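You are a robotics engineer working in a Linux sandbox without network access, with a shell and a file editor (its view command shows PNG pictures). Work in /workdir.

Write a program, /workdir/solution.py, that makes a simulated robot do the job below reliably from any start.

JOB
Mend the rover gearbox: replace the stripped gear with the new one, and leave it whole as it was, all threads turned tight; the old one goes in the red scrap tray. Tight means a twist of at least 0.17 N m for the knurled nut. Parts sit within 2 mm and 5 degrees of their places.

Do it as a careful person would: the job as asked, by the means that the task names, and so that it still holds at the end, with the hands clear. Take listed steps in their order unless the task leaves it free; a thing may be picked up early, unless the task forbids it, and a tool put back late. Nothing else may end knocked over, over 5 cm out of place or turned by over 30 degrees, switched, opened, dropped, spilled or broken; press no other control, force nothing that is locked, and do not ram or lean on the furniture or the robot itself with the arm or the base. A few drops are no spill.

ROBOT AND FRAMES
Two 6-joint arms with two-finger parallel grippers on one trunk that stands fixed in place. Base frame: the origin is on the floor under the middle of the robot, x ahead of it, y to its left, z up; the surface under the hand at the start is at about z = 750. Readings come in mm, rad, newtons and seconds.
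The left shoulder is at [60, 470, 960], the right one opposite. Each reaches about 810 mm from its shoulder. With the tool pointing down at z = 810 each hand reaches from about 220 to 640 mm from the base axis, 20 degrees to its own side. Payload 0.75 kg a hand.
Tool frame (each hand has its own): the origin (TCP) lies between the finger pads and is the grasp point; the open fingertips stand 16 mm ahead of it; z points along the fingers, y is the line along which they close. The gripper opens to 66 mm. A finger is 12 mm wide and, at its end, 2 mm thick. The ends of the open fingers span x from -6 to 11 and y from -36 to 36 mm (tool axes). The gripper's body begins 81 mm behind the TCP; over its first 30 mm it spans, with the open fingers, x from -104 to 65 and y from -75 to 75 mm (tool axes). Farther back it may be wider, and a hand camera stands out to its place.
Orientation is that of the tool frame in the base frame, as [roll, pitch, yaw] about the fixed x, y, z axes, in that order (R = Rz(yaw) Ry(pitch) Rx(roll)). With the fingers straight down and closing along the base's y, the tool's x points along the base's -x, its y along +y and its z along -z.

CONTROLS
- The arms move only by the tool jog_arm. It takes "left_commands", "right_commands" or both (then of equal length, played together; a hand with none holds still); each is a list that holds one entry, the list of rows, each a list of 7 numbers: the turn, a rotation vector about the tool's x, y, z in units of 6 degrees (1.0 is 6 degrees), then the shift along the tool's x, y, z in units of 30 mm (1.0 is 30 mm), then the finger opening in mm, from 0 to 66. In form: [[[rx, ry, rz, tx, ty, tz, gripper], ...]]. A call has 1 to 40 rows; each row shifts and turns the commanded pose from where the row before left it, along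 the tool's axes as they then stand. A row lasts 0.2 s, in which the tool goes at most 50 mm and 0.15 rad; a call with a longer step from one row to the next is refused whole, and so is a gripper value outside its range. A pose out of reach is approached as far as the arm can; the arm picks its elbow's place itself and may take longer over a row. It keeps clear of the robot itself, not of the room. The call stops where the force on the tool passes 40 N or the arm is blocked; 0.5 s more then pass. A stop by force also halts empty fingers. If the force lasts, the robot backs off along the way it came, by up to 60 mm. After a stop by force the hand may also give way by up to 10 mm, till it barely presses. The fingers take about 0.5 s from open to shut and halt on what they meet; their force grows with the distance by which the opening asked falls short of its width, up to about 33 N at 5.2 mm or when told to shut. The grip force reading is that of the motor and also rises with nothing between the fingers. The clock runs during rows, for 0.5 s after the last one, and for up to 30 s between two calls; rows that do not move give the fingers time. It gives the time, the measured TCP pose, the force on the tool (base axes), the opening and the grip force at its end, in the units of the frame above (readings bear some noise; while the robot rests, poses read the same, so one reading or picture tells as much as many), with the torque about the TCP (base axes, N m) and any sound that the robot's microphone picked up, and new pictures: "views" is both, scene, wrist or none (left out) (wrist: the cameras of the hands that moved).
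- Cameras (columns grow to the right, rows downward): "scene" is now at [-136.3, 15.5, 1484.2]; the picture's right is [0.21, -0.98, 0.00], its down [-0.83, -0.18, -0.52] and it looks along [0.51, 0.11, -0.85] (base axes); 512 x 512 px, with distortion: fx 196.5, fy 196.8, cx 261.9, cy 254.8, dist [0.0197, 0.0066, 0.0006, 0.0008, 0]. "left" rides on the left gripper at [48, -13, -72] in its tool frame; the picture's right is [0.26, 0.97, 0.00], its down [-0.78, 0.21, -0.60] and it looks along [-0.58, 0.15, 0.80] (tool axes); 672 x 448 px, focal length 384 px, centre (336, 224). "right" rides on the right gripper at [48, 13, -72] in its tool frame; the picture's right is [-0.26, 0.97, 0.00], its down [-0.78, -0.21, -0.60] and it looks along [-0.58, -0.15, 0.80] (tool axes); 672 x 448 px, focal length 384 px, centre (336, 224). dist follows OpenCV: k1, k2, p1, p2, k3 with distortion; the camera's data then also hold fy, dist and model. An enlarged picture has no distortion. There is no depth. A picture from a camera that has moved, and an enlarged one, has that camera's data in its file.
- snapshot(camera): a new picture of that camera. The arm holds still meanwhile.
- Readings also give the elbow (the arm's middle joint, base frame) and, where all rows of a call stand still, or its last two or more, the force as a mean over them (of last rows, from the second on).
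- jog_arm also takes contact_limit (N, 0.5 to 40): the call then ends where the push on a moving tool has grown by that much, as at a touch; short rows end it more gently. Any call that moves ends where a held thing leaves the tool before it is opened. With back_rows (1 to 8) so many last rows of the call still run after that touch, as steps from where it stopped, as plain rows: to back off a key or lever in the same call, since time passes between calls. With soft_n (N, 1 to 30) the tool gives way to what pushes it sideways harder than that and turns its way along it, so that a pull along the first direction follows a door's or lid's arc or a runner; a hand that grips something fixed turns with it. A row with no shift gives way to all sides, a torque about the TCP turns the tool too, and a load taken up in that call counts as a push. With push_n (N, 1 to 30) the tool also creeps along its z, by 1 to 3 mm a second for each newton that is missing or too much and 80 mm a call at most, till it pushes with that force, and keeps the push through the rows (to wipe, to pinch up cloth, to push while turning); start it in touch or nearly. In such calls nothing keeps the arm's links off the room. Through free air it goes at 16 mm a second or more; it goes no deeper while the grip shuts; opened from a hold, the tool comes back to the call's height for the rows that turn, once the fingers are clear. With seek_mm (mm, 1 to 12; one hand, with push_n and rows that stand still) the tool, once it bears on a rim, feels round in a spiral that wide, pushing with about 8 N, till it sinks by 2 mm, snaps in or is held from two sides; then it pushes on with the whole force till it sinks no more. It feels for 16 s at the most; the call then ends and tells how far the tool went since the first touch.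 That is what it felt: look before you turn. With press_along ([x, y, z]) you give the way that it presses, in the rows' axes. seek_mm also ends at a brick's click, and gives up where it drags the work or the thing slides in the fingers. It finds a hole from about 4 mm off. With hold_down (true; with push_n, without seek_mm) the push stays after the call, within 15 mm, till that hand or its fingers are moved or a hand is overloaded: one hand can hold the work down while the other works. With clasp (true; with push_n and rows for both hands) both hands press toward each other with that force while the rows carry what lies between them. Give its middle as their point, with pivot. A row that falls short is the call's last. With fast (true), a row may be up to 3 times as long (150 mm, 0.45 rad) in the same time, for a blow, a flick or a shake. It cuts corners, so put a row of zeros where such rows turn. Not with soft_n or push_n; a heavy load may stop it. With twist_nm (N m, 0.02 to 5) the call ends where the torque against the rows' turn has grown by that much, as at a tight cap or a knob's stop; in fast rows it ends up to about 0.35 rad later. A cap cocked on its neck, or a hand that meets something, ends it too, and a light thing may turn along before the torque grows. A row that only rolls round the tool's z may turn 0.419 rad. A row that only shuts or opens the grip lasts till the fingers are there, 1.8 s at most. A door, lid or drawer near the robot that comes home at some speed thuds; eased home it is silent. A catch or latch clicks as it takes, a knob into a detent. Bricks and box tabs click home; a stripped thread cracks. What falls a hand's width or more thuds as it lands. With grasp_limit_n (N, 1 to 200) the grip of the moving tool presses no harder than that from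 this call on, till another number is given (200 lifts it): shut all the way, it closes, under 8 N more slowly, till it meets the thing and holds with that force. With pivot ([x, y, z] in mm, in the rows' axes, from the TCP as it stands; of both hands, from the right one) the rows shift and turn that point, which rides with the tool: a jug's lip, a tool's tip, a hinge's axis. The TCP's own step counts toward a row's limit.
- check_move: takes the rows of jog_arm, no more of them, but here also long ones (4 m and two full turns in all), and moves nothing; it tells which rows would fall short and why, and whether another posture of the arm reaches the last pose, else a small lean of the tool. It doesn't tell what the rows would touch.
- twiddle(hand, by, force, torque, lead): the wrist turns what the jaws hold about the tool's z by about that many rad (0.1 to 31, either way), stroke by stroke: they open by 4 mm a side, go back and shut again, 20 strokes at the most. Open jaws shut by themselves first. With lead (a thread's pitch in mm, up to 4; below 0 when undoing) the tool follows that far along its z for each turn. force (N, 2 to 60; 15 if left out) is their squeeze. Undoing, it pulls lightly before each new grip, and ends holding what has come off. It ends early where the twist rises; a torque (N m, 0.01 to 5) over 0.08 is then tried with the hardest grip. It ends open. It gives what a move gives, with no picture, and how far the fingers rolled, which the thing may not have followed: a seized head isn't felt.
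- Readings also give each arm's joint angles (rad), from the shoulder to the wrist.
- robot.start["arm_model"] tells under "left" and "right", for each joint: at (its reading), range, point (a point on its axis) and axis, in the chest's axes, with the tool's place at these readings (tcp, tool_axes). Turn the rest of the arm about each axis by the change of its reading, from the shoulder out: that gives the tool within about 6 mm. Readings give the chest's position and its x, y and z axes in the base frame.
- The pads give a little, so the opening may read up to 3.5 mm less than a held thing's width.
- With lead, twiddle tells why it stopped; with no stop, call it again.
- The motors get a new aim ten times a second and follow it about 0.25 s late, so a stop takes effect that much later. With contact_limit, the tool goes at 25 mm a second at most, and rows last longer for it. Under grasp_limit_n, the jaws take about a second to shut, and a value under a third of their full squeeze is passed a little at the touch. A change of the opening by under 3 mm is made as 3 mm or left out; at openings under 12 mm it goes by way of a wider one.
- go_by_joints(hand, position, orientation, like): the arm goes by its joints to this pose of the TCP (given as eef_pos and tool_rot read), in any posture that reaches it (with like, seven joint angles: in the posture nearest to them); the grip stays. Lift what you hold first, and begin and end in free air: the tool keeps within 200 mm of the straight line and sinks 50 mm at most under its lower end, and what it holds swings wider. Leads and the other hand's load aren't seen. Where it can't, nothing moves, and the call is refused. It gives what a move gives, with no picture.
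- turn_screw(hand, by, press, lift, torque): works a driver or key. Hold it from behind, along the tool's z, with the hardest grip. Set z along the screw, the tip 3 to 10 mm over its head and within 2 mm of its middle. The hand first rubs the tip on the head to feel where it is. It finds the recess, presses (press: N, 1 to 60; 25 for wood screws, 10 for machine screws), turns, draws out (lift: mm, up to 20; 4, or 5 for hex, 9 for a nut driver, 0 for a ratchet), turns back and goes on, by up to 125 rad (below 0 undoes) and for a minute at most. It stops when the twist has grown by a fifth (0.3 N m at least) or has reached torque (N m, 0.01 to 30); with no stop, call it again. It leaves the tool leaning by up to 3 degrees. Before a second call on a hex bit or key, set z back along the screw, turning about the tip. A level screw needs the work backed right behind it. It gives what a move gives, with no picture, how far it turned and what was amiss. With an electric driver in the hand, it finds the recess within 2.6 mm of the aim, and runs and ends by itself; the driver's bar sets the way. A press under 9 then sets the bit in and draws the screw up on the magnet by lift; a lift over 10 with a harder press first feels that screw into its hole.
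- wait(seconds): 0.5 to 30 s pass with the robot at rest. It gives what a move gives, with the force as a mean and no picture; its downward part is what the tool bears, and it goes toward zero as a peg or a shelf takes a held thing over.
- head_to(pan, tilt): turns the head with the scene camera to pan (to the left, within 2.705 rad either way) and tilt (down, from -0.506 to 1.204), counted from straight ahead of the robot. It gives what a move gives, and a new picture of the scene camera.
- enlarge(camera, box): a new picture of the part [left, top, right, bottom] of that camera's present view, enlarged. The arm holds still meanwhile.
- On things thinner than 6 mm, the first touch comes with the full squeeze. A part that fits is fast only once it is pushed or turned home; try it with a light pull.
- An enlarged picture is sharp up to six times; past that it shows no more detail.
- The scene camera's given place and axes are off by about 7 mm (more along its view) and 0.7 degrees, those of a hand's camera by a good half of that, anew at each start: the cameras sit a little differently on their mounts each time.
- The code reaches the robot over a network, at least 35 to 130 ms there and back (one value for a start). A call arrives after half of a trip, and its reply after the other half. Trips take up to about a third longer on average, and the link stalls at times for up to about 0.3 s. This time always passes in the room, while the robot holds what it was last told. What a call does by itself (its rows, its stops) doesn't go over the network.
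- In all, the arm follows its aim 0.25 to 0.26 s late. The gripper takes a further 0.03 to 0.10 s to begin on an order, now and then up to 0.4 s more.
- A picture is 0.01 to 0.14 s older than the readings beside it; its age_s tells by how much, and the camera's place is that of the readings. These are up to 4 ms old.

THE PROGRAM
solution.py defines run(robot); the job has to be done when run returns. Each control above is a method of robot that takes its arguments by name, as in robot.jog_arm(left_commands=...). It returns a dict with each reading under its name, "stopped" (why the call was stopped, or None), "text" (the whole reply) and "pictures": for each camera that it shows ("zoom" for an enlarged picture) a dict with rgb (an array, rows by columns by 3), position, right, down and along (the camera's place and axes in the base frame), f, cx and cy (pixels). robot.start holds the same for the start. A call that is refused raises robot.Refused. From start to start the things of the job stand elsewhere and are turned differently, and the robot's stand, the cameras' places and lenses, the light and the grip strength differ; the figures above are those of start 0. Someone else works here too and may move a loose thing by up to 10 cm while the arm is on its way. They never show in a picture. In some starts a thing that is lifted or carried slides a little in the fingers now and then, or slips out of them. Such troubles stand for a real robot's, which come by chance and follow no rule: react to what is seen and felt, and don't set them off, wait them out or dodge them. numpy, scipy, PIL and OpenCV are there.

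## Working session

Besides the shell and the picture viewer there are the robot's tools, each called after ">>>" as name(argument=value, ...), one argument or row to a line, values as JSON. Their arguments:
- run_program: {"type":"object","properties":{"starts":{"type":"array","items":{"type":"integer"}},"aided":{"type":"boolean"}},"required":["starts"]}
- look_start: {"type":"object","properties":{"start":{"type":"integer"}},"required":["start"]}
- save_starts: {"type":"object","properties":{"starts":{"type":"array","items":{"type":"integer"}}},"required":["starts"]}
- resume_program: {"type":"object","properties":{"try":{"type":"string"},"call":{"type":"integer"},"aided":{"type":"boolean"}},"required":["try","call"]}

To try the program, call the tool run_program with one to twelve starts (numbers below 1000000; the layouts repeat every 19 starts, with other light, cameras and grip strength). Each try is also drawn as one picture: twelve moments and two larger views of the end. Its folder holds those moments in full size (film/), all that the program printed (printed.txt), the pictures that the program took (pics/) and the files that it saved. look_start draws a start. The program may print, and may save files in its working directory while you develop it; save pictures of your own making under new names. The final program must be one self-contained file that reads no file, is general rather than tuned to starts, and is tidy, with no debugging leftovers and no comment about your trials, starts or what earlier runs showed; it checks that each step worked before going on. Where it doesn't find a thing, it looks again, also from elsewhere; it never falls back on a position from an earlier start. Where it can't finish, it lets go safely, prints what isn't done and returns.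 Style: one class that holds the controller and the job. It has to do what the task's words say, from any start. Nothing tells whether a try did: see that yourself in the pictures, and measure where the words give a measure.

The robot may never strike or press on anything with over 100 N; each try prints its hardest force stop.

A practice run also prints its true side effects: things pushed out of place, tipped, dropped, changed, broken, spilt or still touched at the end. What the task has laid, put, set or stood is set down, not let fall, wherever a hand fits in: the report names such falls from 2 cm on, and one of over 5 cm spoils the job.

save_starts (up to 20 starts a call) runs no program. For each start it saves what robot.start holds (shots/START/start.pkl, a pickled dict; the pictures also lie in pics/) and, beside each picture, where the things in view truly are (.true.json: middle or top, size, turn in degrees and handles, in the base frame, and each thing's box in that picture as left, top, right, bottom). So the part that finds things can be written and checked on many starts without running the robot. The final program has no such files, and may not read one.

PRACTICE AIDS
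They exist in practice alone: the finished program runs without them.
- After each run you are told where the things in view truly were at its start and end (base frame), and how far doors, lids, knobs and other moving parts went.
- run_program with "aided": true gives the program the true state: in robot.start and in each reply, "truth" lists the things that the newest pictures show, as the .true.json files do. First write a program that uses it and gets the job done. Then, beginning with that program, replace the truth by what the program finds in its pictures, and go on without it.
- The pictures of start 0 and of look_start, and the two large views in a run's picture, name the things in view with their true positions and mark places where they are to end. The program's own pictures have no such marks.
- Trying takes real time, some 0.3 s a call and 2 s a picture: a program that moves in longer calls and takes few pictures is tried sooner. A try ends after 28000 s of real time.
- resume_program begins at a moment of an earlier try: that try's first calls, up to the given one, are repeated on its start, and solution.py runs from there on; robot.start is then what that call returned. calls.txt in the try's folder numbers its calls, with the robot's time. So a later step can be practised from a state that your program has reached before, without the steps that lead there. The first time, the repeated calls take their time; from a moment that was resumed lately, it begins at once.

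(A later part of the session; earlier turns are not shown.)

```bash
cd /workdir && sed -n 420,540p src/e_job.py; cat src/d_control.py
```

```text
            if self.cover.state == "seated":
                hand, in_hand = self.plan(self.cover, [self.cover.pose])
                for_cover = [(self.free_spot(view, hand, self.cover, in_hand), COVER)]
            place = self.free_spot(view, arm, part, holding(NUT, 0), for_cover)
            self.unscrew(arm, part)
            self.set_down(arm, place)
        else:
            arm, in_hand = self.plan(part, [part.pose])
            if arm is None:
                raise RuntimeError(f"neither hand reaches the {part.name}")
            place = self.free_spot(view, arm, part, in_hand, suits=suits)
            self.take(arm, part, in_hand)
            self.set_down(arm, place)

    def take_off(self, part):
        if part.state != "loose":
            self.put_aside(part)

    def in_tray(self, gear):
        return gear.state == "loose" and (np.abs((inverse(self.tray.pose) @ gear.pose)[:2, 3]) < np.subtract(TRAY.half, 15)).all()

    def scrap(self, gear):
        self.find(self.tray)
        arm = self.fetch(gear, [shifted(self.tray.pose, UP * TRAY_FLOOR)])
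        if not self.spot(self.carry(arm, shifted(self.tray.pose, UP * TRAY_FLOOR), 80), self.tray):
            self.carry(arm, gear.seat, 70)
            self.find(self.tray)
        self.set_down(arm, shifted(self.tray.pose, UP * TRAY_FLOOR))
        if not self.in_tray(gear):
            raise LookupError("the old gear is not in the tray")

    def put_in(self, part):
        """Fit the new gear or the cover."""
        arm = self.fetch(part, [part.seat])
        for _ in range(4):
            pose = self.line_up(arm)
            if self.slide_home(arm, pose):
                self.let_go(arm, "on pins")
                return self.check_seat(part)
            self.lift(arm, pose[2, 3] + part.shape.entry + 10 - self.tool(arm)[2, 3])
        raise LookupError(f"the {part.name} does not go in")

    def screw_on(self, nut):
        arm = self.nut_arm(nut)
        if nut.state == "loose":
            self.fetch(nut, [], [arm], 0.06)
        elif nut.undone > THREAD - 5:
            self.unscrew(arm, nut)
        if arm.held:
            self.start_thread(arm, nut)
        self.run_down(arm, nut)
        self.refresh(self.look(arm), nut)
        if nut.undone > 9 and nut.pose[2, 3] > NUT_Z + 1.2:
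            nut.undone += 2 * np.pi
            self.unscrew(arm, nut)
            raise LookupError(f"the {nut.name} jammed on its thread")
        self.check_seat(nut)

    def check_seat(self, part):
        if part.pose[2, 3] - part.seat[2, 3] > (5 if part.shape is GEAR else 3) or tilt_of(part.pose) > 0.06:
            raise LookupError(f"the {part.name} does not sit right")
        part.state, part.pose = "seated", part.seat

    def check_tray(self, gear):
        self.find(self.tray)
        self.find(gear)
        if not self.in_tray(gear):
            self.scrap(gear)

    def persist(self, step, part):
        """Do a step, and begin it again whenever its part turns out to be elsewhere."""
        for _ in range(8):
            try:
                if part.state == "held":
                    self.put_aside(part)
                if part.state == "lost":
                    self.find(part)
                return step(part)
            except LookupError as trouble:
                print(f"Trying again: {trouble}.")
        raise RuntimeError(f"the {part.name} could not be handled")

    def withdraw(self):
        """Set down whatever is still held, let go, and take both hands clear."""
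        for arm in sorted(self.arms, key=lambda each: each.parked):
            with suppress(LookupError, RuntimeError):
                if arm.held:
                    self.put_aside(arm.held)
            with suppress(LookupError, RuntimeError):
                if arm.held:
                    tool = self.tool(arm)
                    self.lower(arm, shifted(tool, -UP * tool[2, 3]))
            arm.held = None
            with suppress(RuntimeError):
                if self.gap(arm) < OPEN - 5:
                    self.jog(arm, self.easing_rows(arm) + self.grip_rows(arm, min(OPEN, self.gap(arm) + 20)))
                self.park(arm)

    def mend(self):
        steps = [(self.take_off, part, f"taking off the {part.name}") for part in (*self.nuts, self.cover)]
        steps += [(self.scrap, self.old_gear, "putting the old gear in the tray")]
        steps += [(self.put_in, part, f"fitting the {part.name}") for part in (self.new_gear, self.cover)]
        steps += [(self.screw_on, nut, f"tightening the {nut.name}") for nut in self.nuts]
        steps += [(self.check_tray, self.old_gear, "checking the tray")]
        try:
            self.get_ready()
            while steps:
                self.persist(*steps[0][:2])
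                steps.pop(0)
            print("The gearbox is mended, and the old gear is in the scrap tray.")
        except Exception as trouble:
            print(f"Stopped, because {trouble}. Not done: {', '.join(step[2] for step in steps)}.")
        self.withdraw()


def run(robot):
    GearboxRepair(robot).mend()
# ---------------------------------------------------------------------------------------- the job

OPEN = 66.0
TABLE_Z = 750.0
TRAVEL_Z = 175.0
LEAFLET_X = 104.0
LOOKOUTS = [(30, 130, -1.2), (10, -130, 1.2), (-130, 120, -1.0), (-130, -150, 1.0), (-60, 260, -0.5), (-60, -230, 0.3), (-60, 0, 0)]
WORK_AREA = np.array([[200.0, -330.0, TABLE_Z], [200.0, 380.0, TABLE_Z], [620.0, 0.0, TABLE_Z]])
SURVEY_AREA = np.array([[-200.0, -300.0, 0.0], [-200.0, 390.0, 0.0], [130.0, 0.0, 0.0]])
PLATFORM = hull(corners((-300, -700, 0), (180, 700, 835)))
BACK_OFF = np.array([0.0, -0.032, -0.02, 0.0, 0.052, 0.0])
ASIDE = np.array([0.014, 0.0, 0.0, 0.0, 0.0, 0.0])
SLACK = np.array([0.0, -0.021, -0.018, 0.0, 0.006, 0.0])
STROKE = 2.9
THREAD = 6 * 2 * np.pi
TIGHT = 0.17


class GearboxRepair:
    """Controls both arms and does the job.

    A thing that is not where it was thought to be raises LookupError, upon which it is looked for
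    and the step is begun again. A step that cannot be done raises RuntimeError.
    """

    def __init__(self, robot):
        self.robot, self.now = robot, dict(robot.start)
        chest = from_axes(self.now["chest axes"], self.now["chest position"])
        self.arms = []
        for name, side in (("left", 1), ("right", -1)):
            arm = SimpleNamespace(
                name=name, side=side, chain=chain_of(self.now["arm_model"][name], chest), grip=OPEN, held=None,
                base=np.eye(4), offsets=np.zeros(6), mount=camera_mount(side), mount_doubt=spread(0.007, 4.5),
                sights=[], postures=np.zeros((0, 6)), ripple=np.zeros((0, 6)), lag=np.zeros(3), skew=np.zeros(3),
                astray=np.zeros(6), parked=False)
            self.take_up_command(arm)
            self.arms.append(arm)
        self.base, self.head = np.eye(4), None
        self.things = [
            SimpleNamespace(name=name, shape=form, seat=seat, pose=seat, state=state, undone=0.0) for name, form, seat, state in (
                ("left nut", NUT, upright(0, STUD_Y, NUT_Z), "seated"), ("right nut", NUT, upright(0, -STUD_Y, NUT_Z), "seated"),
                ("cover", COVER, upright(0, 0, COVER_Z), "seated"), ("old gear", GEAR, upright(0, AXLE_Y, GEAR_Z), "seated"),
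                ("new gear", GEAR, upright(0, AXLE_Y, GEAR_Z), "lost"), ("scrap tray", TRAY, None, "lost"))]
        *self.nuts, self.cover, self.old_gear, self.new_gear, self.tray = self.things
        self.new_gear.pose = self.tray.pose = np.eye(4)

    # ------------------------------------------------------------------------- readings and motion

    def call(self, control, **arguments):
        reply = getattr(self.robot, control)(**arguments)
        self.now.update({key: value for key, value in reply.items() if key != "pictures"})
        return reply

    def joints(self, arm):
        return np.array(self.now[arm.name + "_joint angles"])[JOINTS]

    def gap(self, arm):
        return self.now[arm.name + "_finger_gap"]

    def twist(self, arm):
        """The torque with which the hand turns what it holds clockwise, as seen from above."""
        return self.now[arm.name + "_wrist_torque"][2]

    def true_joints(self, arm, joints):
        return joints + arm.offsets + likeness(joints, arm.postures)[0] @ arm.ripple

    def tool(self, arm, joints=None):
        """Where the tool truly is at these joint readings, or now, as far as the hand's camera has told."""
        return arm.base @ forward(arm.chain, self.true_joints(arm, self.joints(arm) if joints is None else joints))[0]

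    def joints_for(self, arm, pose):
        """The joint readings at which the tool truly has this pose, or None if it cannot get there."""
        true = backward(arm.chain, inverse(arm.base) @ pose)
        if true is None:
            return None
        joints = 2 * true - self.true_joints(arm, true)
        joints += true - self.true_joints(arm, joints)
        inside = (joints > arm.chain.limits[:, 0] + 0.03) & (joints < arm.chain.limits[:, 1] - 0.03)
        return joints if inside.all() and joints[2] > STRAIGHT_ELBOW else None

    def toward(self, arm, place):
        """The bearing of a place from the arm's shoulder."""
        ray = np.asarray(place)[:2] - apply(arm.base, arm.chain.shoulder)[:2]
        return np.arctan2(ray[1], ray[0])

    def reaching(self, arm, pose):
        """The joint readings for a pose, leaning about the pads as far as the arm needs to get there."""
        pads = frame(place=apply(pose, (0, 0, PAD_Z)))
        bearing = self.toward(arm, pads[:3, 3])
        for lean in np.arange(0, 0.8, 0.004):
            leaning = frame(rotation_by(lean * np.array([np.sin(bearing), -np.cos(bearing), 0])))
            joints = self.joints_for(arm, pads @ leaning @ inverse(pads) @ pose)
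            if joints is not None:
                return joints
        raise RuntimeError(f"the {arm.name} hand cannot reach {pose[:3, 3].round()}")

    def take_up_command(self, arm):
        """Go on from the measured pose, after the robot has ended a move by itself."""
        arm.goal = self.joints(arm)
        arm.command = forward(arm.chain, arm.goal)[0]

    def rows_to(self, arm, joints, step=35.0):
        """Rows that take the tool along a straight line to the pose of these joint readings."""
        end = forward(arm.chain, joints)[0][:3, 3] + arm.lag
        start, spin = arm.command[:3, 3].copy(), joints - arm.goal
        turn = np.abs(spin[5] - spin[0]) + np.abs(spin[3]) + np.abs(spin[1] + spin[2] + spin[4])
        count = max(1, int(np.ceil(max(np.linalg.norm(end - start) / step, turn / 0.11))))
        rows = []
        for share in np.arange(1, count + 1) / count:
            facing = rotation_by(arm.skew) @ forward(arm.chain, arm.goal + share * spin)[0][:3, :3]
            pose = frame(facing, start + share * (end - start))
            rows.append([*(twist_of(inverse(arm.command) @ pose) / ROW_UNITS).tolist(), arm.grip])
            arm.command = pose
        arm.goal = joints
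        return rows

    def roll_of(self, arm, joints):
        """The wrist's angle about the tool's z, which is clockwise as seen from above."""
        return joints[5] * np.sign(arm.chain.axes[5] @ arm.chain.tool[:3, 2])

    def roll_rows(self, arm, roll, step=0.41, pivot=(0, 0, 0)):
        """Rows that turn the tool about its z, or a line beside it, until the wrist stands at this angle."""
        turn = roll - self.roll_of(arm, arm.goal)
        count = int(abs(turn) / step) + 1
        arm.goal, arm.command = np.r_[arm.goal[:5], self.roll_of(arm, np.full(6, roll))], arm.command @ turned_about(pivot, turn)
        return [[0.0, 0.0, float(turn / count / ROW_UNITS[2]), 0.0, 0.0, 0.0, arm.grip]] * count

    def grip_rows(self, arm, opening, count=2):
        arm.grip = float(opening)
        return [[0.0] * 6 + [arm.grip]] * count

    def easing_rows(self, arm):
        """Rows that centre the command in the joints' slack, so that the tool neither pushes nor sags."""
        return self.rows_to(arm, self.joints(arm) - arm.astray + SLACK / 2)

    def release_rows(self, arm, form):
        return self.easing_rows(arm) + self.grip_rows(arm, self.opening(form))

    def opening(self, form):
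        return min(OPEN, form.width + 20)

    def jog(self, arm, rows, **options):
        """Play rows, and tell whether all of them were played."""
        arm.parked = False
        for first in range(0, len(rows), 40):
            try:
                reply = self.call("jog_arm", **{arm.name + "_commands": [rows[first:first + 40]]}, **options)
                cut_short = reply["stopped"] or any("out of reach" in key for key in reply)
            except self.robot.Refused:
                cut_short = True
            if cut_short:
                self.take_up_command(arm)
                break
        if arm.held and self.gap(arm) < arm.held.shape.width - 6:
            self.lose(arm)
        return not cut_short

    def lose(self, arm):
        part, arm.held = arm.held, None
        part.state, part.pose = "lost", self.tool(arm) @ part.in_hand
        raise LookupError(f"the {part.name} slipped from the fingers")

    def move(self, arm, *poses, step=35.0):
        return self.jog(arm, [row for pose in poses for row in self.rows_to(arm, self.reaching(arm, pose), step)])

    def lift(self, arm, height, step=7.0):
        """Rise straight up from where the tool is, and tell how far it got. The command first takes up the joints' slack."""
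        tool = self.tool(arm)
        joints = [self.reaching(arm, shifted(tool, UP * rise)) - arm.astray + SLACK for rise in (0, height)]
        self.jog(arm, self.rows_to(arm, joints[0]) + self.rows_to(arm, joints[1], step))
        return self.tool(arm)[2, 3] - tool[2, 3]

    def travel(self, arm, pose):
        """Go to a pose by way of the travelling height, unless it is straight above or below."""
        ends = self.tool(arm), pose
        far = np.linalg.norm((ends[0] - pose)[:2, 3]) > 15 or abs(wrapped(yaw_of(ends[0]) - yaw_of(pose))) > 0.4
        way = [shifted(end, UP * (TRAVEL_Z - end[2, 3])) for end in ends if far and end[2, 3] < TRAVEL_Z - 5]
        for _ in range(3):
            if self.move(arm, *way, pose):
                return
            way = [shifted(self.tool(arm), UP * 30)] + way[-1:]
        raise RuntimeError(f"the {arm.name} arm is blocked")

    def approach(self, arm, pose, within=0.5, tries=5):
        """Come down on a pose. Friction makes the joints trail their command, so they always arrive
        from the same side, and what they still miss by is added to the command for the next try."""
        joints = self.reaching(arm, pose)
        pose, change = self.tool(arm, joints), np.zeros(3)
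        for _ in range(tries):
            rows = [row for detour in (BACK_OFF, BACK_OFF + ASIDE, BACK_OFF) for row in self.rows_to(arm, joints + detour)]
            self.jog(arm, rows + self.rows_to(arm, joints, 11))
            tool, arm.astray = self.tool(arm), self.joints(arm) - joints
            miss, skew = ((pose - tool)[:3, 3], rotation_vector(pose @ inverse(tool))) @ arm.base[:3, :3]
            askew = np.linalg.norm(skew) > 0.012 + 0.004 * within
            arrived = np.hypot(*miss[:2]) < within and abs(miss[2]) < within + 0.7 and not askew
            change = miss * (0.5 * UP if arrived else 0.5 if miss @ change < 0 else 0.9)
            arm.lag, arm.skew = np.clip(arm.lag + change, -20, 20), np.clip(arm.skew + askew * skew, -0.03, 0.03)
            if arrived:
                return True
        return False

    def lower(self, arm, pose, beyond=3.0, lead=4.0):
        """Lower the tool towards a pose until something stops it, and tell how far above the pose that is.
        The command never leads the tool by more than a few millimetres, which keeps the push light."""
        left = self.tool(arm)[2, 3] - pose[2, 3]
        while True:
            aim = max(left - lead, -beyond)
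            self.move(arm, shifted(pose, UP * aim), step=3)
            before, left = left, self.tool(arm)[2, 3] - pose[2, 3]
            if before - left < 0.6 or aim == -beyond:
                return left

    def feel_for_hole(self, arm):
        """Let the robot search in a spiral until the held part slips over its pin."""
        down = {"press_along": (-UP @ self.tool(arm)[:3, :3]).tolist()}
        if self.jog(arm, self.grip_rows(arm, 0, 3), push_n=8, seek_mm=4, **down):
            # The spiral has left the command somewhere unknown. A stop on contact brings it back to the tool.
            self.take_up_command(arm)
            self.jog(arm, [[0.0] * 3 + [0.06 * each for each in down["press_along"]] + [0.0]] * 6, contact_limit=1)

    def park(self, arm):
        """Take a hand aside, out of the other's way and of the head's view."""
        if not arm.parked:
            tool = self.tool(arm)
            if arm.sights and tool[2, 3] < TRAVEL_Z - 5:
                self.move(arm, shifted(tool, UP * (TRAVEL_Z - tool[2, 3])))
            arm.grip = OPEN
            arm.parked = self.jog(arm, self.rows_to(arm, backward(arm.chain, pointing_down((280, 420 * arm.side, 1010), 0))))

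    def make_way(self, arm):
        self.park(self.arms[arm is self.arms[0]])

    # --------------------------------------------------------------------------------- calibrating

    def gearbox(self, without=None):
        """The housing with the parts that are in it. Those that have play only hide what lies behind them."""
        parts = [part for part in self.things if part.state in ("seated", "on pins") and part is not without]
        whole = joined([(np.eye(4), HOUSING)] + [(part.pose, part.shape) for part in parts])
        whole.edges = joined([(np.eye(4), HOUSING)] + [
            (part.seat, HUB if part.shape is GEAR else part.shape) for part in parts if part.state == "seated"]).edges
        return whole

    def calibrate(self, arm):
        """Fit joint offsets, the arm's place and the camera's mount to all sights of the gearbox."""
        count = len(arm.sights)
        arm.postures = np.array([sight.joints for sight in arm.sights])
        arm.ripple = np.vstack([arm.ripple, np.zeros((count - len(arm.ripple), 6))])
        doubt = block_diag(np.eye(6) * 0.04 ** 2, np.eye(3) * 9.0 ** 2, arm.mount_doubt,
                           np.kron(likeness(arm.postures, arm.postures) + np.eye(count) * 0.0008 ** 2, np.eye(6)))
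        noise = block_diag(*[sight.noise for sight in arm.sights])
        for _ in range(3):
            slopes, misses = np.zeros((6 * count, len(doubt))), []
            state = np.r_[arm.offsets, arm.base[:3, 3] - self.base[:3, 3], twist_of(inverse(arm.seen_mount) @ arm.mount),
                          (likeness(arm.postures, arm.postures) @ arm.ripple).ravel()]
            for k, sight in enumerate(arm.sights):
                camera, rows = self.camera_slopes(arm, sight.joints)
                slopes[6 * k:6 * k + 6, :15], slopes[6 * k:6 * k + 6, 15 + 6 * k:21 + 6 * k] = rows, rows[:, :6]
                misses.append(twist_of(sight.camera @ inverse(camera)))
            arm.gain = slopes.T @ np.linalg.inv(slopes @ doubt @ slopes.T + noise)
            pull = arm.gain @ (np.ravel(misses) + slopes @ state)
            state, arm.ripple = doubt @ pull, pull[15:].reshape(count, 6)
            arm.offsets, arm.base, arm.mount = state[:6], shifted(self.base, state[6:9]), arm.seen_mount @ motion(state[9:15])
        arm.gain = arm.gain @ slopes

    def camera_slopes(self, arm, joints):
        """The camera's pose at these readings, and its twist for each of the calibrated numbers."""
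        pose, twists = forward(arm.chain, self.true_joints(arm, joints))
        camera = arm.base @ pose @ arm.mount
        return camera, np.c_[spatial(arm.base) @ twists, np.eye(6)[:, 3:], spatial(camera)]

    def camera_doubt(self, arm):
        """Where the camera is expected to be, and the covariance of that."""
        joints = self.joints(arm)
        camera, rows = self.camera_slopes(arm, joints)
        shared = block_diag(np.eye(6) * 0.04 ** 2, np.eye(3) * 9.0 ** 2, arm.mount_doubt)
        doubt = rows @ shared @ rows.T + rows[:, :6] @ rows[:, :6].T * (0.004 ** 2 + 0.0015 ** 2)
        if arm.sights:
            link = np.c_[rows @ shared, rows[:, :6] @ np.kron(likeness(joints, arm.postures), np.eye(6))]
            doubt = doubt - link @ arm.gain @ link.T
        return camera, doubt + spread(0.001, 0.3)

    def anchor(self, arm, view):
        """Fit the gearbox in a hand's picture and renew the arm's calibration with it."""
        camera, doubt = self.camera_doubt(arm)
        gearbox, starts = self.gearbox(), []
        if self.cover.state == "seated":
            seat = self.cover.seat
            standing = moved_solids(inverse(seat), self.gearbox(self.cover).solids[len(HOUSING.solids):])
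            starts = search_slab(view, COVER, inverse(camera) @ seat, moved_doubt(inverse(seat), doubt), standing)
            starts = [start @ inverse(seat) for start in starts]
        fit = best_fit(view, gearbox, inverse(camera), doubt * 2, starts, 40)
        if fit.support < 20 or fit.share < 0.38:
            return False
        noise = np.linalg.inv(fit.information + np.linalg.inv(spread(0.05, 10))) + spread(0.0008, 0.1)
        arm.sights.append(SimpleNamespace(joints=self.joints(arm), camera=inverse(fit.pose), noise=noise))
        self.calibrate(arm)
        return True

    def measure_mount(self, arm):
        """Find out how the camera sits on the hand, from the fingers as they show against the table."""
        picture = self.robot.start["pictures"][arm.name]
        for place in ((330, 250, 980), (300, 150, 930), (350, 350, 930)):
            fit = find_fingers(view_of(picture), self.gap(arm), arm.mount, moved_doubt(arm.mount, arm.mount_doubt))
            if fit.share > 0.6:
                arm.seen_mount = arm.mount = inverse(fit.pose)
                information = spatial(arm.mount).T @ fit.information @ spatial(arm.mount)
                arm.mount_doubt = np.linalg.inv(np.linalg.inv(arm.mount_doubt) + information) + spread(0, 0.15)
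                return
            self.make_way(arm)
            self.jog(arm, self.rows_to(arm, backward(arm.chain, pointing_down(np.multiply(place, (1, arm.side, 1)), 0))))
            picture = self.call("snapshot", camera=arm.name)["pictures"][arm.name]
        raise RuntimeError(f"the {arm.name} camera does not show the fingers")

    def find_gearbox(self):
        """Find the gearbox with the head; from then on places are given in its frame."""
        whole, seat = self.gearbox(), self.cover.seat
        standing = moved_solids(inverse(seat), self.gearbox(self.cover).solids[len(HOUSING.solids):])
        for pan in (0.0, 0.3, -0.3):
            self.head = view_of(self.call("head_to", pan=pan, tilt=0.95)["pictures"]["scene"])
            wide = self.overview(WORK_AREA * (1, 1 + 2 * abs(pan), 1))
            for place in patches(wide, COVER, TABLE_Z + COVER_Z, (400, 0), 500):
                doubt, fits = spread((0.015, 0.015, 0.03), (8, 8, 10)), []
                near = self.overview(apply(place, corners((-50, -130, -COVER_Z), (50, 130, 20))))
                for yaw in (0, np.pi):
                    expected = inverse(near.camera) @ place @ upright(0, 0, 0, yaw)
                    starts = [start @ inverse(seat) for start in search_slab(near, COVER, expected, doubt, standing)]
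                    fits.append(best_fit(near, whole, expected @ inverse(seat), doubt, starts))
                fit = max(fits, key=lambda each: each.merit)
                if fit.share > 0.38:
                    self.base = inverse(near.camera @ fit.pose)
                    return
        raise RuntimeError("the gearbox was not found")

    def get_bearings(self, arm):
        """Calibrate an arm from two sights of the closed gearbox, taken well above it."""
        self.make_way(arm)
        arm.base = self.base.copy()
        for back in (0, 50, 100, 25, 75):
            for x, y, yaw in ((-10, 90, -1.4), (-60, 70, -0.8)):
                place = np.array([x, y * arm.side, 0]) * (1 + back / 90) + UP * 205
                pose = pointing_down(place, yaw * arm.side)
                if len(arm.sights) < 2 and self.within_lean(arm, pose, 0.5):
                    self.move(arm, pose)
                    self.look(arm)

    def within_lean(self, arm, pose, lean):
        ray = pose[:3, 3] + UP * WRIST_TO_TCP * np.cos(lean) - apply(arm.base, arm.chain.shoulder)
        return np.hypot(np.hypot(*ray[:2]) - WRIST_TO_TCP * np.sin(lean), ray[2]) < REACH - 10
```

```bash
cd /workdir && cat src/a_geom.py src/b_shapes.py; cat dev/hook.py dev/e6.py dev/t16.py dev/t15.py dev/rp.py dev/t17.py dev/lg.py dev/zm.py mk.sh
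```

```text
"""Mend the rover gearbox: swap the stripped gear for the new one and close the box again.

Lengths are in mm. Places are given in the gearbox's own frame: the origin lies on the table under
the middle of the cover, y runs along the cover from the output gear to the motor, and z is up.
"""
from contextlib import suppress
from types import SimpleNamespace

import cv2
import numpy as np
from scipy.linalg import block_diag
from scipy.spatial import ConvexHull
from scipy.spatial.transform import Rotation

# ---------------------------------------------------------------------------------- rigid motions

UP = np.array([0.0, 0.0, 1.0])


def frame(rotation=np.eye(3), place=(0, 0, 0)):
    pose = np.eye(4)
    pose[:3, :3], pose[:3, 3] = rotation, place
    return pose


def rotation_by(vector):
    return cv2.Rodrigues(np.array(vector, float))[0]


def rotation_vector(pose):
    return Rotation.from_matrix(pose[:3, :3]).as_rotvec()


def motion(twist):
    """The pose for a rotation vector followed by a shift, six numbers in all."""
    return frame(rotation_by(twist[:3]), twist[3:])


def twist_of(pose):
    return np.r_[rotation_vector(pose), pose[:3, 3]]


def inverse(pose):
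    return frame(pose[:3, :3].T, -pose[:3, :3].T @ pose[:3, 3])


def apply(pose, points):
    return np.asarray(points, float) @ pose[:3, :3].T + pose[:3, 3]


def shifted(pose, shift):
    return frame(pose[:3, :3], pose[:3, 3] + shift)


def upright(x, y, z=0.0, yaw=0.0):
    return frame(rotation_by(UP * yaw), (x, y, z))


def turned_about(point, angle):
    """The motion that turns about the line along z through a point."""
    return frame(place=point) @ upright(0, 0, 0, angle) @ frame(place=np.negative(point))


def pointing_down(place, yaw, lean=(0, 0, 0)):
    """A tool pose with the fingers down; at yaw 0 they close along y and the camera looks along x."""
    return frame(rotation_by(lean) @ rotation_by(UP * yaw) @ np.diag([-1.0, 1.0, -1.0]), place)


def yaw_of(pose):
    return np.arctan2(-pose[0, 1], pose[1, 1])


def tilt_of(pose):
    return np.arccos(min(1.0, abs(pose[2, 2])))


def wrapped(angle, period=2 * np.pi):
    return (angle + period / 2) % period - period / 2


def spatial(pose):
    """The matrix that takes a small twist from a frame's own axes to those of its parent."""
    turn, matrix = pose[:3, :3], np.zeros((6, 6))
    matrix[:3, :3] = matrix[3:, 3:] = turn
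    matrix[3:, :3] = np.cross(pose[:3, 3], turn.T).T
    return matrix


def moved_doubt(pose, doubt):
    return spatial(pose) @ doubt @ spatial(pose).T


def spread(turn, shift):
    """A covariance of a pose from the deviations of its turns and shifts (one or three of each)."""
    return np.diag(np.r_[np.ones(3) * turn, np.ones(3) * shift] ** 2)


def from_axes(axes, place):
    """The pose with these x, y and z axes, which may be rounded."""
    return frame(Rotation.from_matrix(np.array(axes, float).T).as_matrix(), place)


# ------------------------------------------------------------------------------------- kinematics

JOINTS = [0, 1, 3, 4, 5, 6]
WRIST_TO_TCP = 199.6
REACH = 605.0
STRAIGHT_ELBOW = 0.45
ROW_UNITS = np.repeat([np.radians(6), 30.0], 3)


def chain_of(model, chest):
    axes = np.array(model["axis"])[JOINTS]
    points = apply(chest, np.array(model["point"])[JOINTS])
    return SimpleNamespace(
        axes=axes / np.linalg.norm(axes, axis=1, keepdims=True) @ chest[:3, :3].T, points=points,
        at=np.array(model["at"])[JOINTS], limits=np.array(model["range"])[JOINTS], shoulder=points[1],
        tool=chest @ from_axes(model["tool_axes"], model["tcp"]))


def forward(chain, joints):
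    """The tool's pose in the base frame, and each joint's twist about the base's origin."""
    pose, twists = np.eye(4), np.zeros((6, 6))
    for k, (axis, point) in enumerate(zip(chain.axes, chain.points)):
        twists[:3, k], twists[3:, k] = pose[:3, :3] @ axis, pose[:3, :3] @ point + pose[:3, 3]
        turn = rotation_by(axis * (joints[k] - chain.at[k]))
        pose = pose @ frame(turn, point - turn @ point)
    twists[3:] = np.cross(twists[3:].T, twists[:3].T).T
    return pose @ chain.tool, twists


def backward(chain, goal):
    """The elbow-up joint angles for a tool pose in the base frame, or None if it is out of reach."""
    ray = goal[:3, 3] - WRIST_TO_TCP * goal[:3, 2] - chain.shoulder
    if np.linalg.norm(ray) > REACH:
        return None
    azimuth = np.arctan2(ray[1], ray[0])
    joints = np.array([azimuth * chain.axes[0, 2], 0.3, 1.3, 0.0, 1.5, 0.0])
    joints[5] = wrapped(yaw_of(goal) - azimuth) * np.sign(chain.axes[5] @ -chain.tool[:3, 2])
    for _ in range(60):
        pose, twists = forward(chain, joints)
        step = np.linalg.solve(twists, twist_of(goal @ inverse(pose)))
        joints = joints + step / max(1.0, np.abs(step).max() / 0.15)
        if np.abs(step).max() < 1e-5:
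            return joints
    return None


def likeness(postures, others):
    """How alike the arm's unmodelled joint errors are between postures, as their covariance."""
    apart = 2 * np.sin((np.atleast_2d(postures)[:, None] - others[None]) / 2) / [0.5, 0.4, 0.6, 0.5, 0.6, 3.0]
    return 0.004 ** 2 * np.exp(-0.5 * (apart ** 2).sum(2))


# ----------------------------------------------------------------------------------------- shapes
# An edge point is a row of nine numbers: its place, its tangent, and the change of colour expected
# from the left of the tangent (the inside of an outline that runs anticlockwise) to its right.
# A solid is convex, and is given by the rows (normal, offset) of its faces.

ANY, DARK, LIGHT = (0, 0, 0), (0.58, 0.58, 0.58), (-0.58, -0.58, -0.58)
GREEN, RED = (0.5, -0.8, 0.3), (-0.5, 0.6, 0.6)


def line(start, end, count, cue=ANY):
    start, way = np.array(start, float), np.subtract(end, start)
    along = (np.arange(count)[:, None] + 0.5) / count
    return np.c_[start + way * along, np.tile(np.r_[way / np.linalg.norm(way), cue], (count, 1))]


def circle(y, z, radius, count, cue=ANY, x=0.0):
    angle = (np.arange(count) + 0.5) * 2 * np.pi / count
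    cos, sin = np.cos(angle), np.sin(angle)
    return np.c_[x + radius * cos, y + radius * sin, z + 0 * cos, -sin, cos, np.tile(np.r_[0, cue], (count, 1))]


def rectangle(half_x, half_y, z, pitch, cue=ANY, corner=0.0):
    x, y = half_x - corner, half_y - corner
    sides = [((half_x, -y), (half_x, y)), ((x, half_y), (-x, half_y)),
             ((-half_x, y), (-half_x, -y)), ((-x, -half_y), (x, -half_y))]
    return np.vstack([line((*a, z), (*b, z), int(np.hypot(*np.subtract(a, b)) / pitch), cue) for a, b in sides])


def teeth(count, root, tip, z):
    flanks = np.vstack([line((root, -1.7, z), (tip, -0.4, z), 2), line((tip, 0.4, z), (root, 1.7, z), 2)])
    return np.vstack([moved_edges(upright(0, 0, 0, 2 * np.pi * k / count), flanks) for k in range(count)])


def hull(points):
    return np.unique(ConvexHull(points).equations.round(6), axis=0)


def corners(low, high):
    return np.array([(x, y, z) for x in (low[0], high[0]) for y in (low[1], high[1]) for z in (low[2], high[2])], float)


def block(half_x, half_y, bottom, top):
    return hull(corners((-half_x, -half_y, bottom), (half_x, half_y, top)))


def post(y, radius, bottom, top):
    return hull(np.vstack([circle(y, z, radius, 16)[:, :3] for z in (bottom, top)]))


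def moved_edges(pose, edges):
    return np.c_[apply(pose, edges[:, :3]), edges[:, 3:6] @ pose[:3, :3].T, edges[:, 6:]]


def moved_solids(pose, solids, grown=0.0):
    return [solid @ inverse(pose) - (0, 0, 0, grown) for solid in solids]


def hidden(points, eye, solids):
    """Which of the points a solid hides from the eye."""
    result = np.zeros(len(points), bool)
    for solid in solids:
        outside = points @ solid[:, :3].T + solid[:, 3] + 0.4
        rate = (eye - points) @ solid[:, :3].T + 1e-9
        crossing = -outside / rate
        enters = np.where(rate < 0, crossing, 0).max(1)
        result |= np.where(rate > 0, crossing, 1).min(1) > np.maximum(enters, 0)
    return result


def distance_to(points, solids):
    """A lower bound on each point's distance from the solids."""
    return np.min([(points @ solid[:, :3].T + solid[:, 3]).max(1) for solid in solids], axis=0)


def shape(edges, solids, **more):
    return SimpleNamespace(edges=np.vstack(edges), solids=solids, **more)


def joined(placed):
    """One shape from pairs of a pose and a shape."""
    return shape([moved_edges(pose, part.edges) for pose, part in placed],
                 [solid for pose, part in placed for solid in moved_solids(pose, part.solids)])


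STUD_Y, AXLE_Y, IDLER_Y = 72.0, -20.0, 15.0
GEAR_Z, COVER_Z, NUT_Z = 77.0, 89.2, 99.2
TOOTH = 2 * np.pi / 24
PAD_Z = 10.0

HOUSING = shape(
    [rectangle(40.05, 100.15, 1.0, 6, DARK, 10), rectangle(28.1, 84.1, 65.2, 6, ANY, 8), rectangle(28.1, 84.1, 59, 6, ANY, 8),
     circle(AXLE_Y, 77, 8.2, 20), circle(AXLE_Y, 97, 1.9, 10), circle(IDLER_Y, 95, 1.9, 10)]
    + [circle(y, z, radius, count) for y in (STUD_Y, -STUD_Y) for z, radius, count in ((89.2, 6.2, 16), (106.5, 2.2, 10))],
    [block(40, 100, 0, 5), block(28, 84, 59, 65.2), block(20, 70, 5, 59), post(IDLER_Y, 21, 66, 77),
     post(STUD_Y, 7, 65, 89), post(-STUD_Y, 7, 65, 89)])
TRAY = shape([rectangle(59.7, 49.7, 29.8, 5), rectangle(59.7, 49.7, 0.3, 5, RED)], [block(59.7, 49.7, 0, 29.8)],
             half=(60, 50), height=30.0, period=np.pi)
TRAY_FLOOR = 4.0
TRAY_WALLS = [hull(corners(low, (60, 50, 30)) * (side, side, 1)) for low in ((55, -50, 0), (-60, 45, 0)) for side in (-1, 1)]

# A part is held across its width, with the pads at the height "grip" and its axis at the tool's x = "pad".
# It looks the same after a turn by "period", and meets its pins when it is "entry" above its seat.
COVER = shape(
    [rectangle(26, 84, 10, 4.5, GREEN), rectangle(26, 84, 0.2, 4.5, GREEN), circle(IDLER_Y, 10, 3.45, 12, DARK),
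     circle(AXLE_Y, 10, 8.4, 24), circle(STUD_Y, 10, 3.3, 10, DARK), circle(-STUD_Y, 10, 3.3, 10, DARK)],
    [block(26, 84, 0, 10)], half=(26, 84), height=10.0, width=52.0, grip=7.5, pad=3.5, period=2 * np.pi, entry=23.0)
NUT = shape([circle(0, 14, 11.55, 36), circle(0, 12.85, 12.6, 36), circle(0, 14, 3.28, 18)], [post(0, 12.5, 0, 12.5)],
            height=14.0, width=25.0, grip=10.0, pad=3.0, period=TOOTH, entry=7.5)
HUB = shape([circle(0, 35, 7.35, 28), circle(0, 34.3, 8.05, 28), circle(0, 35, 3.1, 18, DARK)], [post(0, 8, 0, 34)])
GEAR = shape([HUB.edges, circle(0, 10, 20.9, 36, LIGHT), circle(0, 10, 21.55, 36, DARK), teeth(24, 22, 24.9, 9.8)],
             [*HUB.solids, post(0, 25, 0, 9.3)], height=35.0, width=16.0, grip=27.0, pad=2.5, period=TOOTH, entry=20.0)


def finger_edges(gap):
    """The outline of both fingers as the hand's camera sees it, in the tool frame."""
    edges = []
    for side in (-1, 1):
        far, tip, pad, back, near = (np.array([x, side * (gap / 2 + y), z]) for x, y, z in (
            (-18.13, 4.7, -30), (-1.33, 0, 15.7), (8.34, 0, 16), (8.34, 2.06, 16), (14.67, 15.4, -15)))
        for start, end, count in ((far, tip, 22), (tip, pad, 12), (back, near, 22)):
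            edges.append(line(*(start, end)[::-side], count, DARK)[1:-1])
    return np.vstack(edges)


def finger_corners(gap):
    """The corners of each finger and of its carrier, in the tool frame."""
    finger = np.vstack([corners((-1.4, 0, 16), (8.4, 2.1, 16)), corners((-29, 0, -60), (24, 35, -60))])
    carrier = corners((-29, 0, -81), (27, 38, -43))
    return [(piece + (0, gap / 2, 0)) * (1, side, 1) for side in (-1, 1) for piece in (finger, carrier)]


def hand_points(gap):
    """Points that fill the fingers, the camera and the underside of the gripper's body, in the tool frame."""
    pieces = finger_corners(gap) + [corners((25, -40, -81), (68, 40, -58)), corners((-104, -75, -86), (65, 75, -81))]
    grid = np.mgrid[-100:68:9, -72:73:9, -82:16:8].reshape(3, -1).T
    return np.vstack(pieces + [grid[distance_to(grid, [hull(piece) for piece in pieces]) < 0]])


def holding(form, lean, turn=0.0):
    """A part's pose in the frame of a tool that holds it, leaning about the line along which it closes."""
    tool = upright(0, 0, form.grip, turn) @ pointing_down((0, 0, 0), 0, (0, -lean, 0)) @ frame(place=(-form.pad, 0, -PAD_Z))
    return inverse(tool)


def camera_mount(side):
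    axes = [(0.256 * side, 0.9667, 0), (-0.7756, 0.2055 * side, -0.5968), (-0.577, 0.1527 * side, 0.8023)]
    return from_axes(axes, (48.4, -12.7 * side, -72.8))




# ======== development hooks ========
import pickle, os, time, traceback
np.set_printoptions(suppress=True, linewidth=200)
def log(*a):
    with open('log.txt', 'a') as f: print(*a, file=f)
_best_fit = best_fit
FITS = []
def best_fit(view, part, expected, doubt, *a, **k):
    f = _best_fit(view, part, expected, doubt, *a, **k); FITS.append((f, f.pose, expected, doubt)); del FITS[:-20]
    return f
def r1(x, n=1): return np.round(x, n).tolist()
class Dev(GearboxRepair):
    ncall = 0
    def call(self, control, **a):
        self.ncall += 1
        try: r = GearboxRepair.call(self, control, **a)
        except Exception as e: log(self.ncall, 'REFUSED', repr(e)); self.ncall -= 1; raise
        if r.get('heard'): log(self.ncall, 'HEARD', r['heard'])
        with open('trace.txt', 'a') as f:
            f.write(f"--- {self.ncall} {control} " + str({k: (len(v[0]) if 'commands' in k else v) for k, v in a.items()}) + '\n' + r['text'] + '\n')
        if r.get('stopped'): log(self.ncall, control, 'STOPPED', r['stopped'])
        if any('out of reach' in k for k in r): log(self.ncall, 'OUT OF REACH')
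        if r.get('pictures'):
            st = {k: v for k, v in self.__dict__.items() if k not in ('robot', 'head')}
            pickle.dump(dict(reply=r, state=st), open(f'v{self.ncall:04d}.pkl', 'wb'))
        return r
    def jog(self, arm, rows, **o):
        try: return GearboxRepair.jog(self, arm, rows, **o)
        finally:
            if arm.sights: self.say(arm, f'  jog{len(rows)}')
    def anchor(self, arm, view):
        t = self.tool(arm)[:3, 3]; ok = GearboxRepair.anchor(self, arm, view); fit, pose, exp, doubt = FITS[-1]
        d = twist_of(inverse(pose) @ exp)
        log(self.ncall, ' sight', arm.name[0], 'OK' if ok else '--', round(fit.support), round(fit.share, 2), r1(np.degrees(d[:3]), 2), r1(apply(motion(d), t) - t), 'maha', round(float(d @ np.linalg.solve(doubt, d)), 1))
        return ok
    def measure_hold(self, arm, view):
        p = arm.held; b = p.in_hand; ok = GearboxRepair.measure_hold(self, arm, view); fit = FITS[-1][0]; g = (0, 0, p.shape.grip)
        log(self.ncall, ' hold', p.name, 'OK' if ok else 'FAILED', round(fit.support), round(fit.share, 2), 'grip point', r1(apply(p.in_hand, g), 2), 'moved', r1(apply(p.in_hand, g) - apply(b, g), 2), 'tilt', r1(np.degrees(p.in_hand[:2, 2])), 'turned', r1(np.degrees(rotation_vector(p.in_hand @ inverse(b)))))
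        self.truth(p)
        return ok
    def fit_near(self, view, thing, place, doubt):
        f = GearboxRepair.fit_near(self, view, thing, place, doubt)
        if f.share > .2: log(self.ncall, ' fit', thing.name, 'OK' if f.good else '--', round(f.support), round(f.share, 2), r1(f.pose[:3, 3]), 'yaw', r1(np.degrees(yaw_of(f.pose))), 'tilt', r1(np.degrees(f.pose[:2, 2])), 'from', r1(place[:3, 3]))
        if f.good: self.truth(thing)
        return f
    def say(self, arm, tag=''):
        t = self.tool(arm); n = arm.name; g = arm.base @ forward(arm.chain, self.true_joints(arm, arm.goal))[0]
        log(self.ncall, tag, n[0], r1(t[:3, 3]), 'miss', r1(t[:3, 3] - g[:3, 3]), r1(np.degrees(rotation_vector(t @ inverse(g)))), 'tilt', r1(np.degrees(t[:2, 2])), 'yaw', round(np.degrees(yaw_of(t)), 1), 'roll', round(self.roll_of(arm, self.joints(arm)), 2), 'gap', self.gap(arm), 'F', self.now[n + '_ft_force'], self.now[n + '_wrist_torque'][2], 'lag', r1(arm.lag), 't', self.now['t'])
    def check(self, tag):
        log('CHECK', tag, 'call', self.ncall, 't', self.now['t'])
        pickle.dump({k: v for k, v in self.__dict__.items() if k not in ('robot',)}, open(f'ck_{tag}.pkl', 'wb'))
    def persist(self, step, part):
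        self.check(step.__name__ + '_' + part.name.replace(' ', '_')); return GearboxRepair.persist(self, step, part)
    def load(self, path):
        self.__dict__.update(pickle.load(open('/workdir/runs/' + path, 'rb')))
        for t in self.things: t.shape = dict(nut=NUT, cover=COVER, gear=GEAR, tray=TRAY)[t.name.split()[-1]]
    def truth(self, thing):
        T = self.now.get('truth') or []; T = T['things'] if isinstance(T, dict) else T
        name = {'old gear': 'stripped gear', 'cover': 'gearbox cover'}.get(thing.name, 'knurled nut' if thing.shape is NUT else thing.name)
        c = np.round(inverse(self.base)[:2, 3] / 50 - (.4, .9)) * 50 + (20, 45)
        o = [(r1(np.array(t['centre']) - (*c, 750 + thing.shape.height / 2)), t.get('yaw'), t.get('tilt')) for t in T if t['name'] == name]
        if o: log('      truth', o)
def traced(name):
    inner = getattr(GearboxRepair, name)
    def f(self, *a, **k):
        log('##', self.ncall, name, [getattr(x, 'name', None) or (r1(x[:3, 3]) if getattr(x, 'shape', 0) == (4, 4) else '') for x in a]); t = time.process_time()
        try: r = inner(self, *a, **k)
        except Exception as e:
            log('## raised', name, repr(e))
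            if type(e) not in (LookupError, RuntimeError): log(traceback.format_exc())
            raise
        if name == 'plan': log('##   ->', r[0] and (r[0].name, r1(np.degrees(tilt_of(r[1])))), round(time.process_time() - t, 1), 's')
        if name in ('free_spot',): log('##   ->', r1(r[:3, 3]), round(time.process_time() - t, 1), 's')
        if name in ('lower', 'approach', 'lift', 'slide_home', 'comes_off'): log('##   ->', name, r if isinstance(r, (bool, np.bool_)) else round(r, 1))
        if name == 'tighten' and r: log('##   -> TIGHT undone', round(a[1].undone, 2), 'twist', self.twist(a[0]), 'drag', a[2], 'z', r1(self.tool(a[0])[2, 3]))
        return r
    f.__name__ = name; setattr(Dev, name, f)
for _n in 'take set_down put_in unscrew screw_on tighten find plan free_spot lower approach lift let_go get_bearings slide_home feel_for_hole start_thread comes_off scrap put_aside grip_nut check_tray withdraw'.split():
    if hasattr(GearboxRepair, _n): traced(_n)
def run(robot):
    j = Dev(robot)
    try: j.mend(); log('END', j.now['t'])
    except Exception: log(traceback.format_exc()); print(traceback.format_exc()[-200:])
# false and true shares of bores+fit in hand views
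from lib import *
import sys
out={'nut':[[],[]],'gear':[[],[]]}
for run in sys.argv[1:]:
  for p in sorted(glob.glob(f'/workdir/runs/{run}/v*.pkl'))[2::4]:
    n=int(p[-8:-4]); j,a,pic=load2(run,n)
    if a is None or len(a.sights)<2 or a.held: continue
    v=j.look(a)
    for key,t in (('nut',j.nuts[0]),('gear',j.new_gear)):
        T=truth(j,t)+(truth(j,j.old_gear) if key=='gear' else [])
        for pl in bores(v,t.shape,0,v.camera[:2,3],350):
            if pl[0,3]>125: continue
            f=j.fit_near(v,t,pl,spread((0.008, 0.008, .1), (2, 2, 4)))
            if f.support<.15*len(t.shape.edges): continue
            ok=any(np.linalg.norm(f.pose[:3,3]-x)<12 for x in T)
            e=(round(float(f.share),2),round(f.support),run[-2:],n,f.pose[:2,3].round().tolist())
            if ok and key=='gear':
                c=np.median(sample(v.colour,project(v,apply(inverse(v.camera)@f.pose,circle(0,35,5.5,16)[:,:3]))[None])[0],0); e+=(c.round(2).tolist(),)
            out[key][ok].append(e)
for k,(fa,tr) in out.items():
    print(k,'false',sorted(fa)[-6:]); print(k,'true',len(tr),sorted(tr)[:8])
# head detection of the new gear on all layouts: true and false shares
from lib import *
from d1 import *
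for s in D:
    j=GearboxRepair(SimpleNamespace(start=D[s]['start']))
    c=truth(s,'gearbox cover','near')[0]['centre'];j.base=inverse(upright(c[0],c[1],750))
    v=view_of(D[s]['wide']['pictures']['zoom']);v.camera=j.base@v.camera
    T=truth(s,'new gear') or truth(s,'new gear','wide'); T=np.array(T[0]['centre'][:2])-c[:2] if T else np.array([66,71])
    F=[j.fit_near(v,j.new_gear,p,spread((0.008, 0.008, .1), (2, 2, 4))) for p in bores(v,GEAR,0,(-40,40),350)]
    tr=[(round(f.support),round(float(f.share),2)) for f in F if np.linalg.norm(f.pose[:2,3]-T)<25]; fa=sorted([(round(f.support),round(float(f.share),2),f.pose[:2,3].round().tolist()) for f in F if np.linalg.norm(f.pose[:2,3]-T)>=25])[-2:]
    print(s%19,T.round(),tr,fa)
# replay of the hand pictures of a run with the present vision code: rp.py RUN [verbose]
from lib import *
import copy
FITS=[]
_bf=best_fit
def best_fit(view,part,expected,doubt,*a,**k):
    f=_bf(view,part,expected,doubt,*a,**k); FITS.append((f,f.pose,expected,doubt)); return f
import lib; lib.best_fit=best_fit
def replay(run,verbose=False,upto=9999):
    arms=None; out=[]; errs=[]
    for p in sorted(glob.glob(f'/workdir/runs/{run}/v*.pkl')):
        n=int(p[-8:-4])
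        if n>upto: break
        j,a,pic=load2(run,n)
        if a is None or not hasattr(a,'seen_mount') or np.allclose(j.base,np.eye(4)): continue
        arms=arms or {}
        if a.name in arms:
            for k in ('base','offsets','mount','sights','postures','ripple','gain'):
                if hasattr(arms[a.name],k): setattr(a,k,getattr(arms[a.name],k))
        arms[a.name]=a
        t=j.tool(a)[:3,3]; t0=time.time()
        v=j.look(a); dt=time.time()-t0; fit,pose,exp,doubt=FITS[-1]; d=twist_of(inverse(pose)@exp)
        s=f"{n}{a.name[0]}{':' if v.anchored else '!'}{fit.support:.0f}/{fit.share:.2f} d{(j.tool(a)[:3,3]-t).round(1)} m{d@np.linalg.solve(doubt,d):.0f} {dt:.1f}s"
        for th in j.things:
            if th is a.held or th.state not in('seated','on pins') or th.shape is COVER: continue
            T=truth(j,th)
            if not T: continue
            T=min(T,key=lambda x:np.linalg.norm(x-th.seat[:3,3])); T[:2]=th.seat[:2,3]
            if abs(T[2]-th.seat[2,3])>9: continue
            f=j.fit_near(v,th,shifted(th.seat,T-th.seat[:3,3]) if th.shape is NUT else th.pose,spread((.01,.01,.1),(3,3,3)))
            e=f.pose[:3,3]-T
            if f.support>20 and np.linalg.norm((j.tool(a)-th.seat)[:2,3])<20:
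                s+=f" {th.name} {f.share:.2f} {e.round(1)}"; errs.append(e)
        if verbose and fit.support>10: print(s)
        out.append((fit.support,v.anchored))
    errs=np.array(errs)
    print(run,'anchored',sum(o[1] for o in out),'support',round(sum(o[0] for o in out)),'rms',np.sqrt((errs**2).mean(0)).round(2),'max',np.abs(errs).max(0).round(1),'mean',errs.mean(0).round(2))
if __name__=='__main__':
    for r in sys.argv[1].split(','): replay(r,len(sys.argv)>2,int(sys.argv[2]) if len(sys.argv)>2 else 9999)
import re,sys,numpy as np
np.set_printoptions(suppress=True,linewidth=200)
for run in sys.argv[1:]:
    B=open(f'/workdir/runs/{run}/trace.txt').read().split('--- ')[1:]; prev={}
    for b in B:
        n=int(b.split()[0])
        for a in ('left','right'):
            m=re.search(a+r'_joint angles: (\[.*?\])',b)
            if not m: continue
            q=np.array(eval(m[1]))[[0,1,3,4,5,6]]; g=float(re.search(a+r'_finger_gap: (\S+)',b)[1]); p=np.array(eval(re.search(a+r'_eef_pos: (\[.*?\])',b)[1]))
            if a in prev and prev[a][1]>40 and 20<g<26 and p[2]>830: print(run[-2:],n,a[0],'q',q[[1,2,4,5]].round(2),'dq',((q-prev[a][0])*1000).round(),'dp',(p-prev[a][2]).round(1))
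            prev[a]=(q,g,p)
#!/usr/bin/env python3
# lg.py RUN from to [level]: compact log between call numbers. level 0: steps; 1: + fits; 2: + jogs; 3: + sights
import sys,re,glob
run=glob.glob('/workdir/runs/'+sys.argv[1]+'*')[0]; a,b=int(sys.argv[2]),int(sys.argv[3]); lv=int(sys.argv[4]) if len(sys.argv)>4 else 1
n=0; out=[]
for l in open(run+'/log.txt'):
    l=l.rstrip(); m=re.match(r'(?:## )?(\d+) ',l)
    if m: n=int(m[1])
    if not a<=n<=b: continue
    l=re.sub(r' +',' ',l).replace(', ',',').replace("'",'').replace('-0.0,','0,').replace('0.0,','0,') if False else re.sub(r' +',' ',l).replace(', ',',').replace("'",'')
    l=re.sub(r'(\d)\.0\b',r'\1',l)
    if re.match(r'## (\d+ (approach|lift|lower|plan|free_spot|let_go|comes_off|slide_home|tighten|grip_nut)|-> (approach|lift))',l): continue
    if ' jog' in l and 'STOPPED' not in l:
        if lv<2: continue
        l=re.sub(r' miss (\[\S*\]) \[\S*\]',r' m\1',l); l=re.sub(r' lag \S* t \S*| yaw \S*','',l)
    elif ' sight ' in l:
        if lv<3: continue
    elif ' fit ' in l or ' hold ' in l:
        if lv<1 and 'FAILED' not in l and ' -- ' not in l: continue
        l=re.sub(r' from .*| moved \S*| turned \S*','',l).replace('grip point ','')
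    elif l.startswith(' truth'):
        if lv<1: continue
        t=re.findall(r'\((\[\S*?\],[^)]*)\)',l)
        if len(t)>1:
            t=[x for x in t if not re.match(r'\[0,-?72,99\]',x)] or t
        if out: out[-1]+=' T'+' '.join(t)
        continue
    l=l.replace('; the commanded pose is now the measured one','').replace('jog_arm STOPPED stopped in','STOP')
    out.append(l)
print('\n'.join(x[:170] for x in out))
# zm.py name run:call ... : zoomed crops round a thing, raw and with the fit
from lib import *
ims=[];lab=[]
for x in sys.argv[2:]:
    r,n=x.split(':'); run=glob.glob('/workdir/runs/*'+r)[0].split('/')[-1]
    j,a,pic=load2(run,int(n)); v=j.look(a); cam=inverse(v.camera)
    t=min([t for t in j.things if sys.argv[1] in t.name and t.state!='lost'],key=lambda t:0 if t is a.held else np.linalg.norm((t.pose-j.tool(a))[:3,3]))
    pose=inverse(a.mount)@t.in_hand if t is a.held else cam@j.fit_near(v,t,t.pose,spread((.01,.01,.1),(3,3,3))).pose
    u=project(v,apply(pose,t.shape.edges[:,:3])); c=(u.min(0)+u.max(0))/2; h=np.ptp(u,axis=0).max()*.7
    S=6; raw=cv2.resize(v.rgb[:,:,::-1].copy(),None,fx=S,fy=S,interpolation=cv2.INTER_CUBIC); im=draw(v,pose,t.shape,S,raw.copy(),(0,0,255))
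    M=np.array([[1,0,0],[0,1,0]])*200/(h*S); M[:,2]=200-c*S*200/(h*S)
    ims.append(cv2.warpAffine(im,M,(400,400),flags=cv2.INTER_AREA)); lab.append(x)
mont(ims,'/workdir/pics/m.png',4,1,lab)
#!/bin/bash
cd /workdir; if [ -n "$1" ]; then cat src/[a-z]_*.py dev/hook.py $1 > solution.py; else cat src/[a-z]_*.py > solution.py; fi; python3 -c "import ast;ast.parse(open('solution.py').read())"
```

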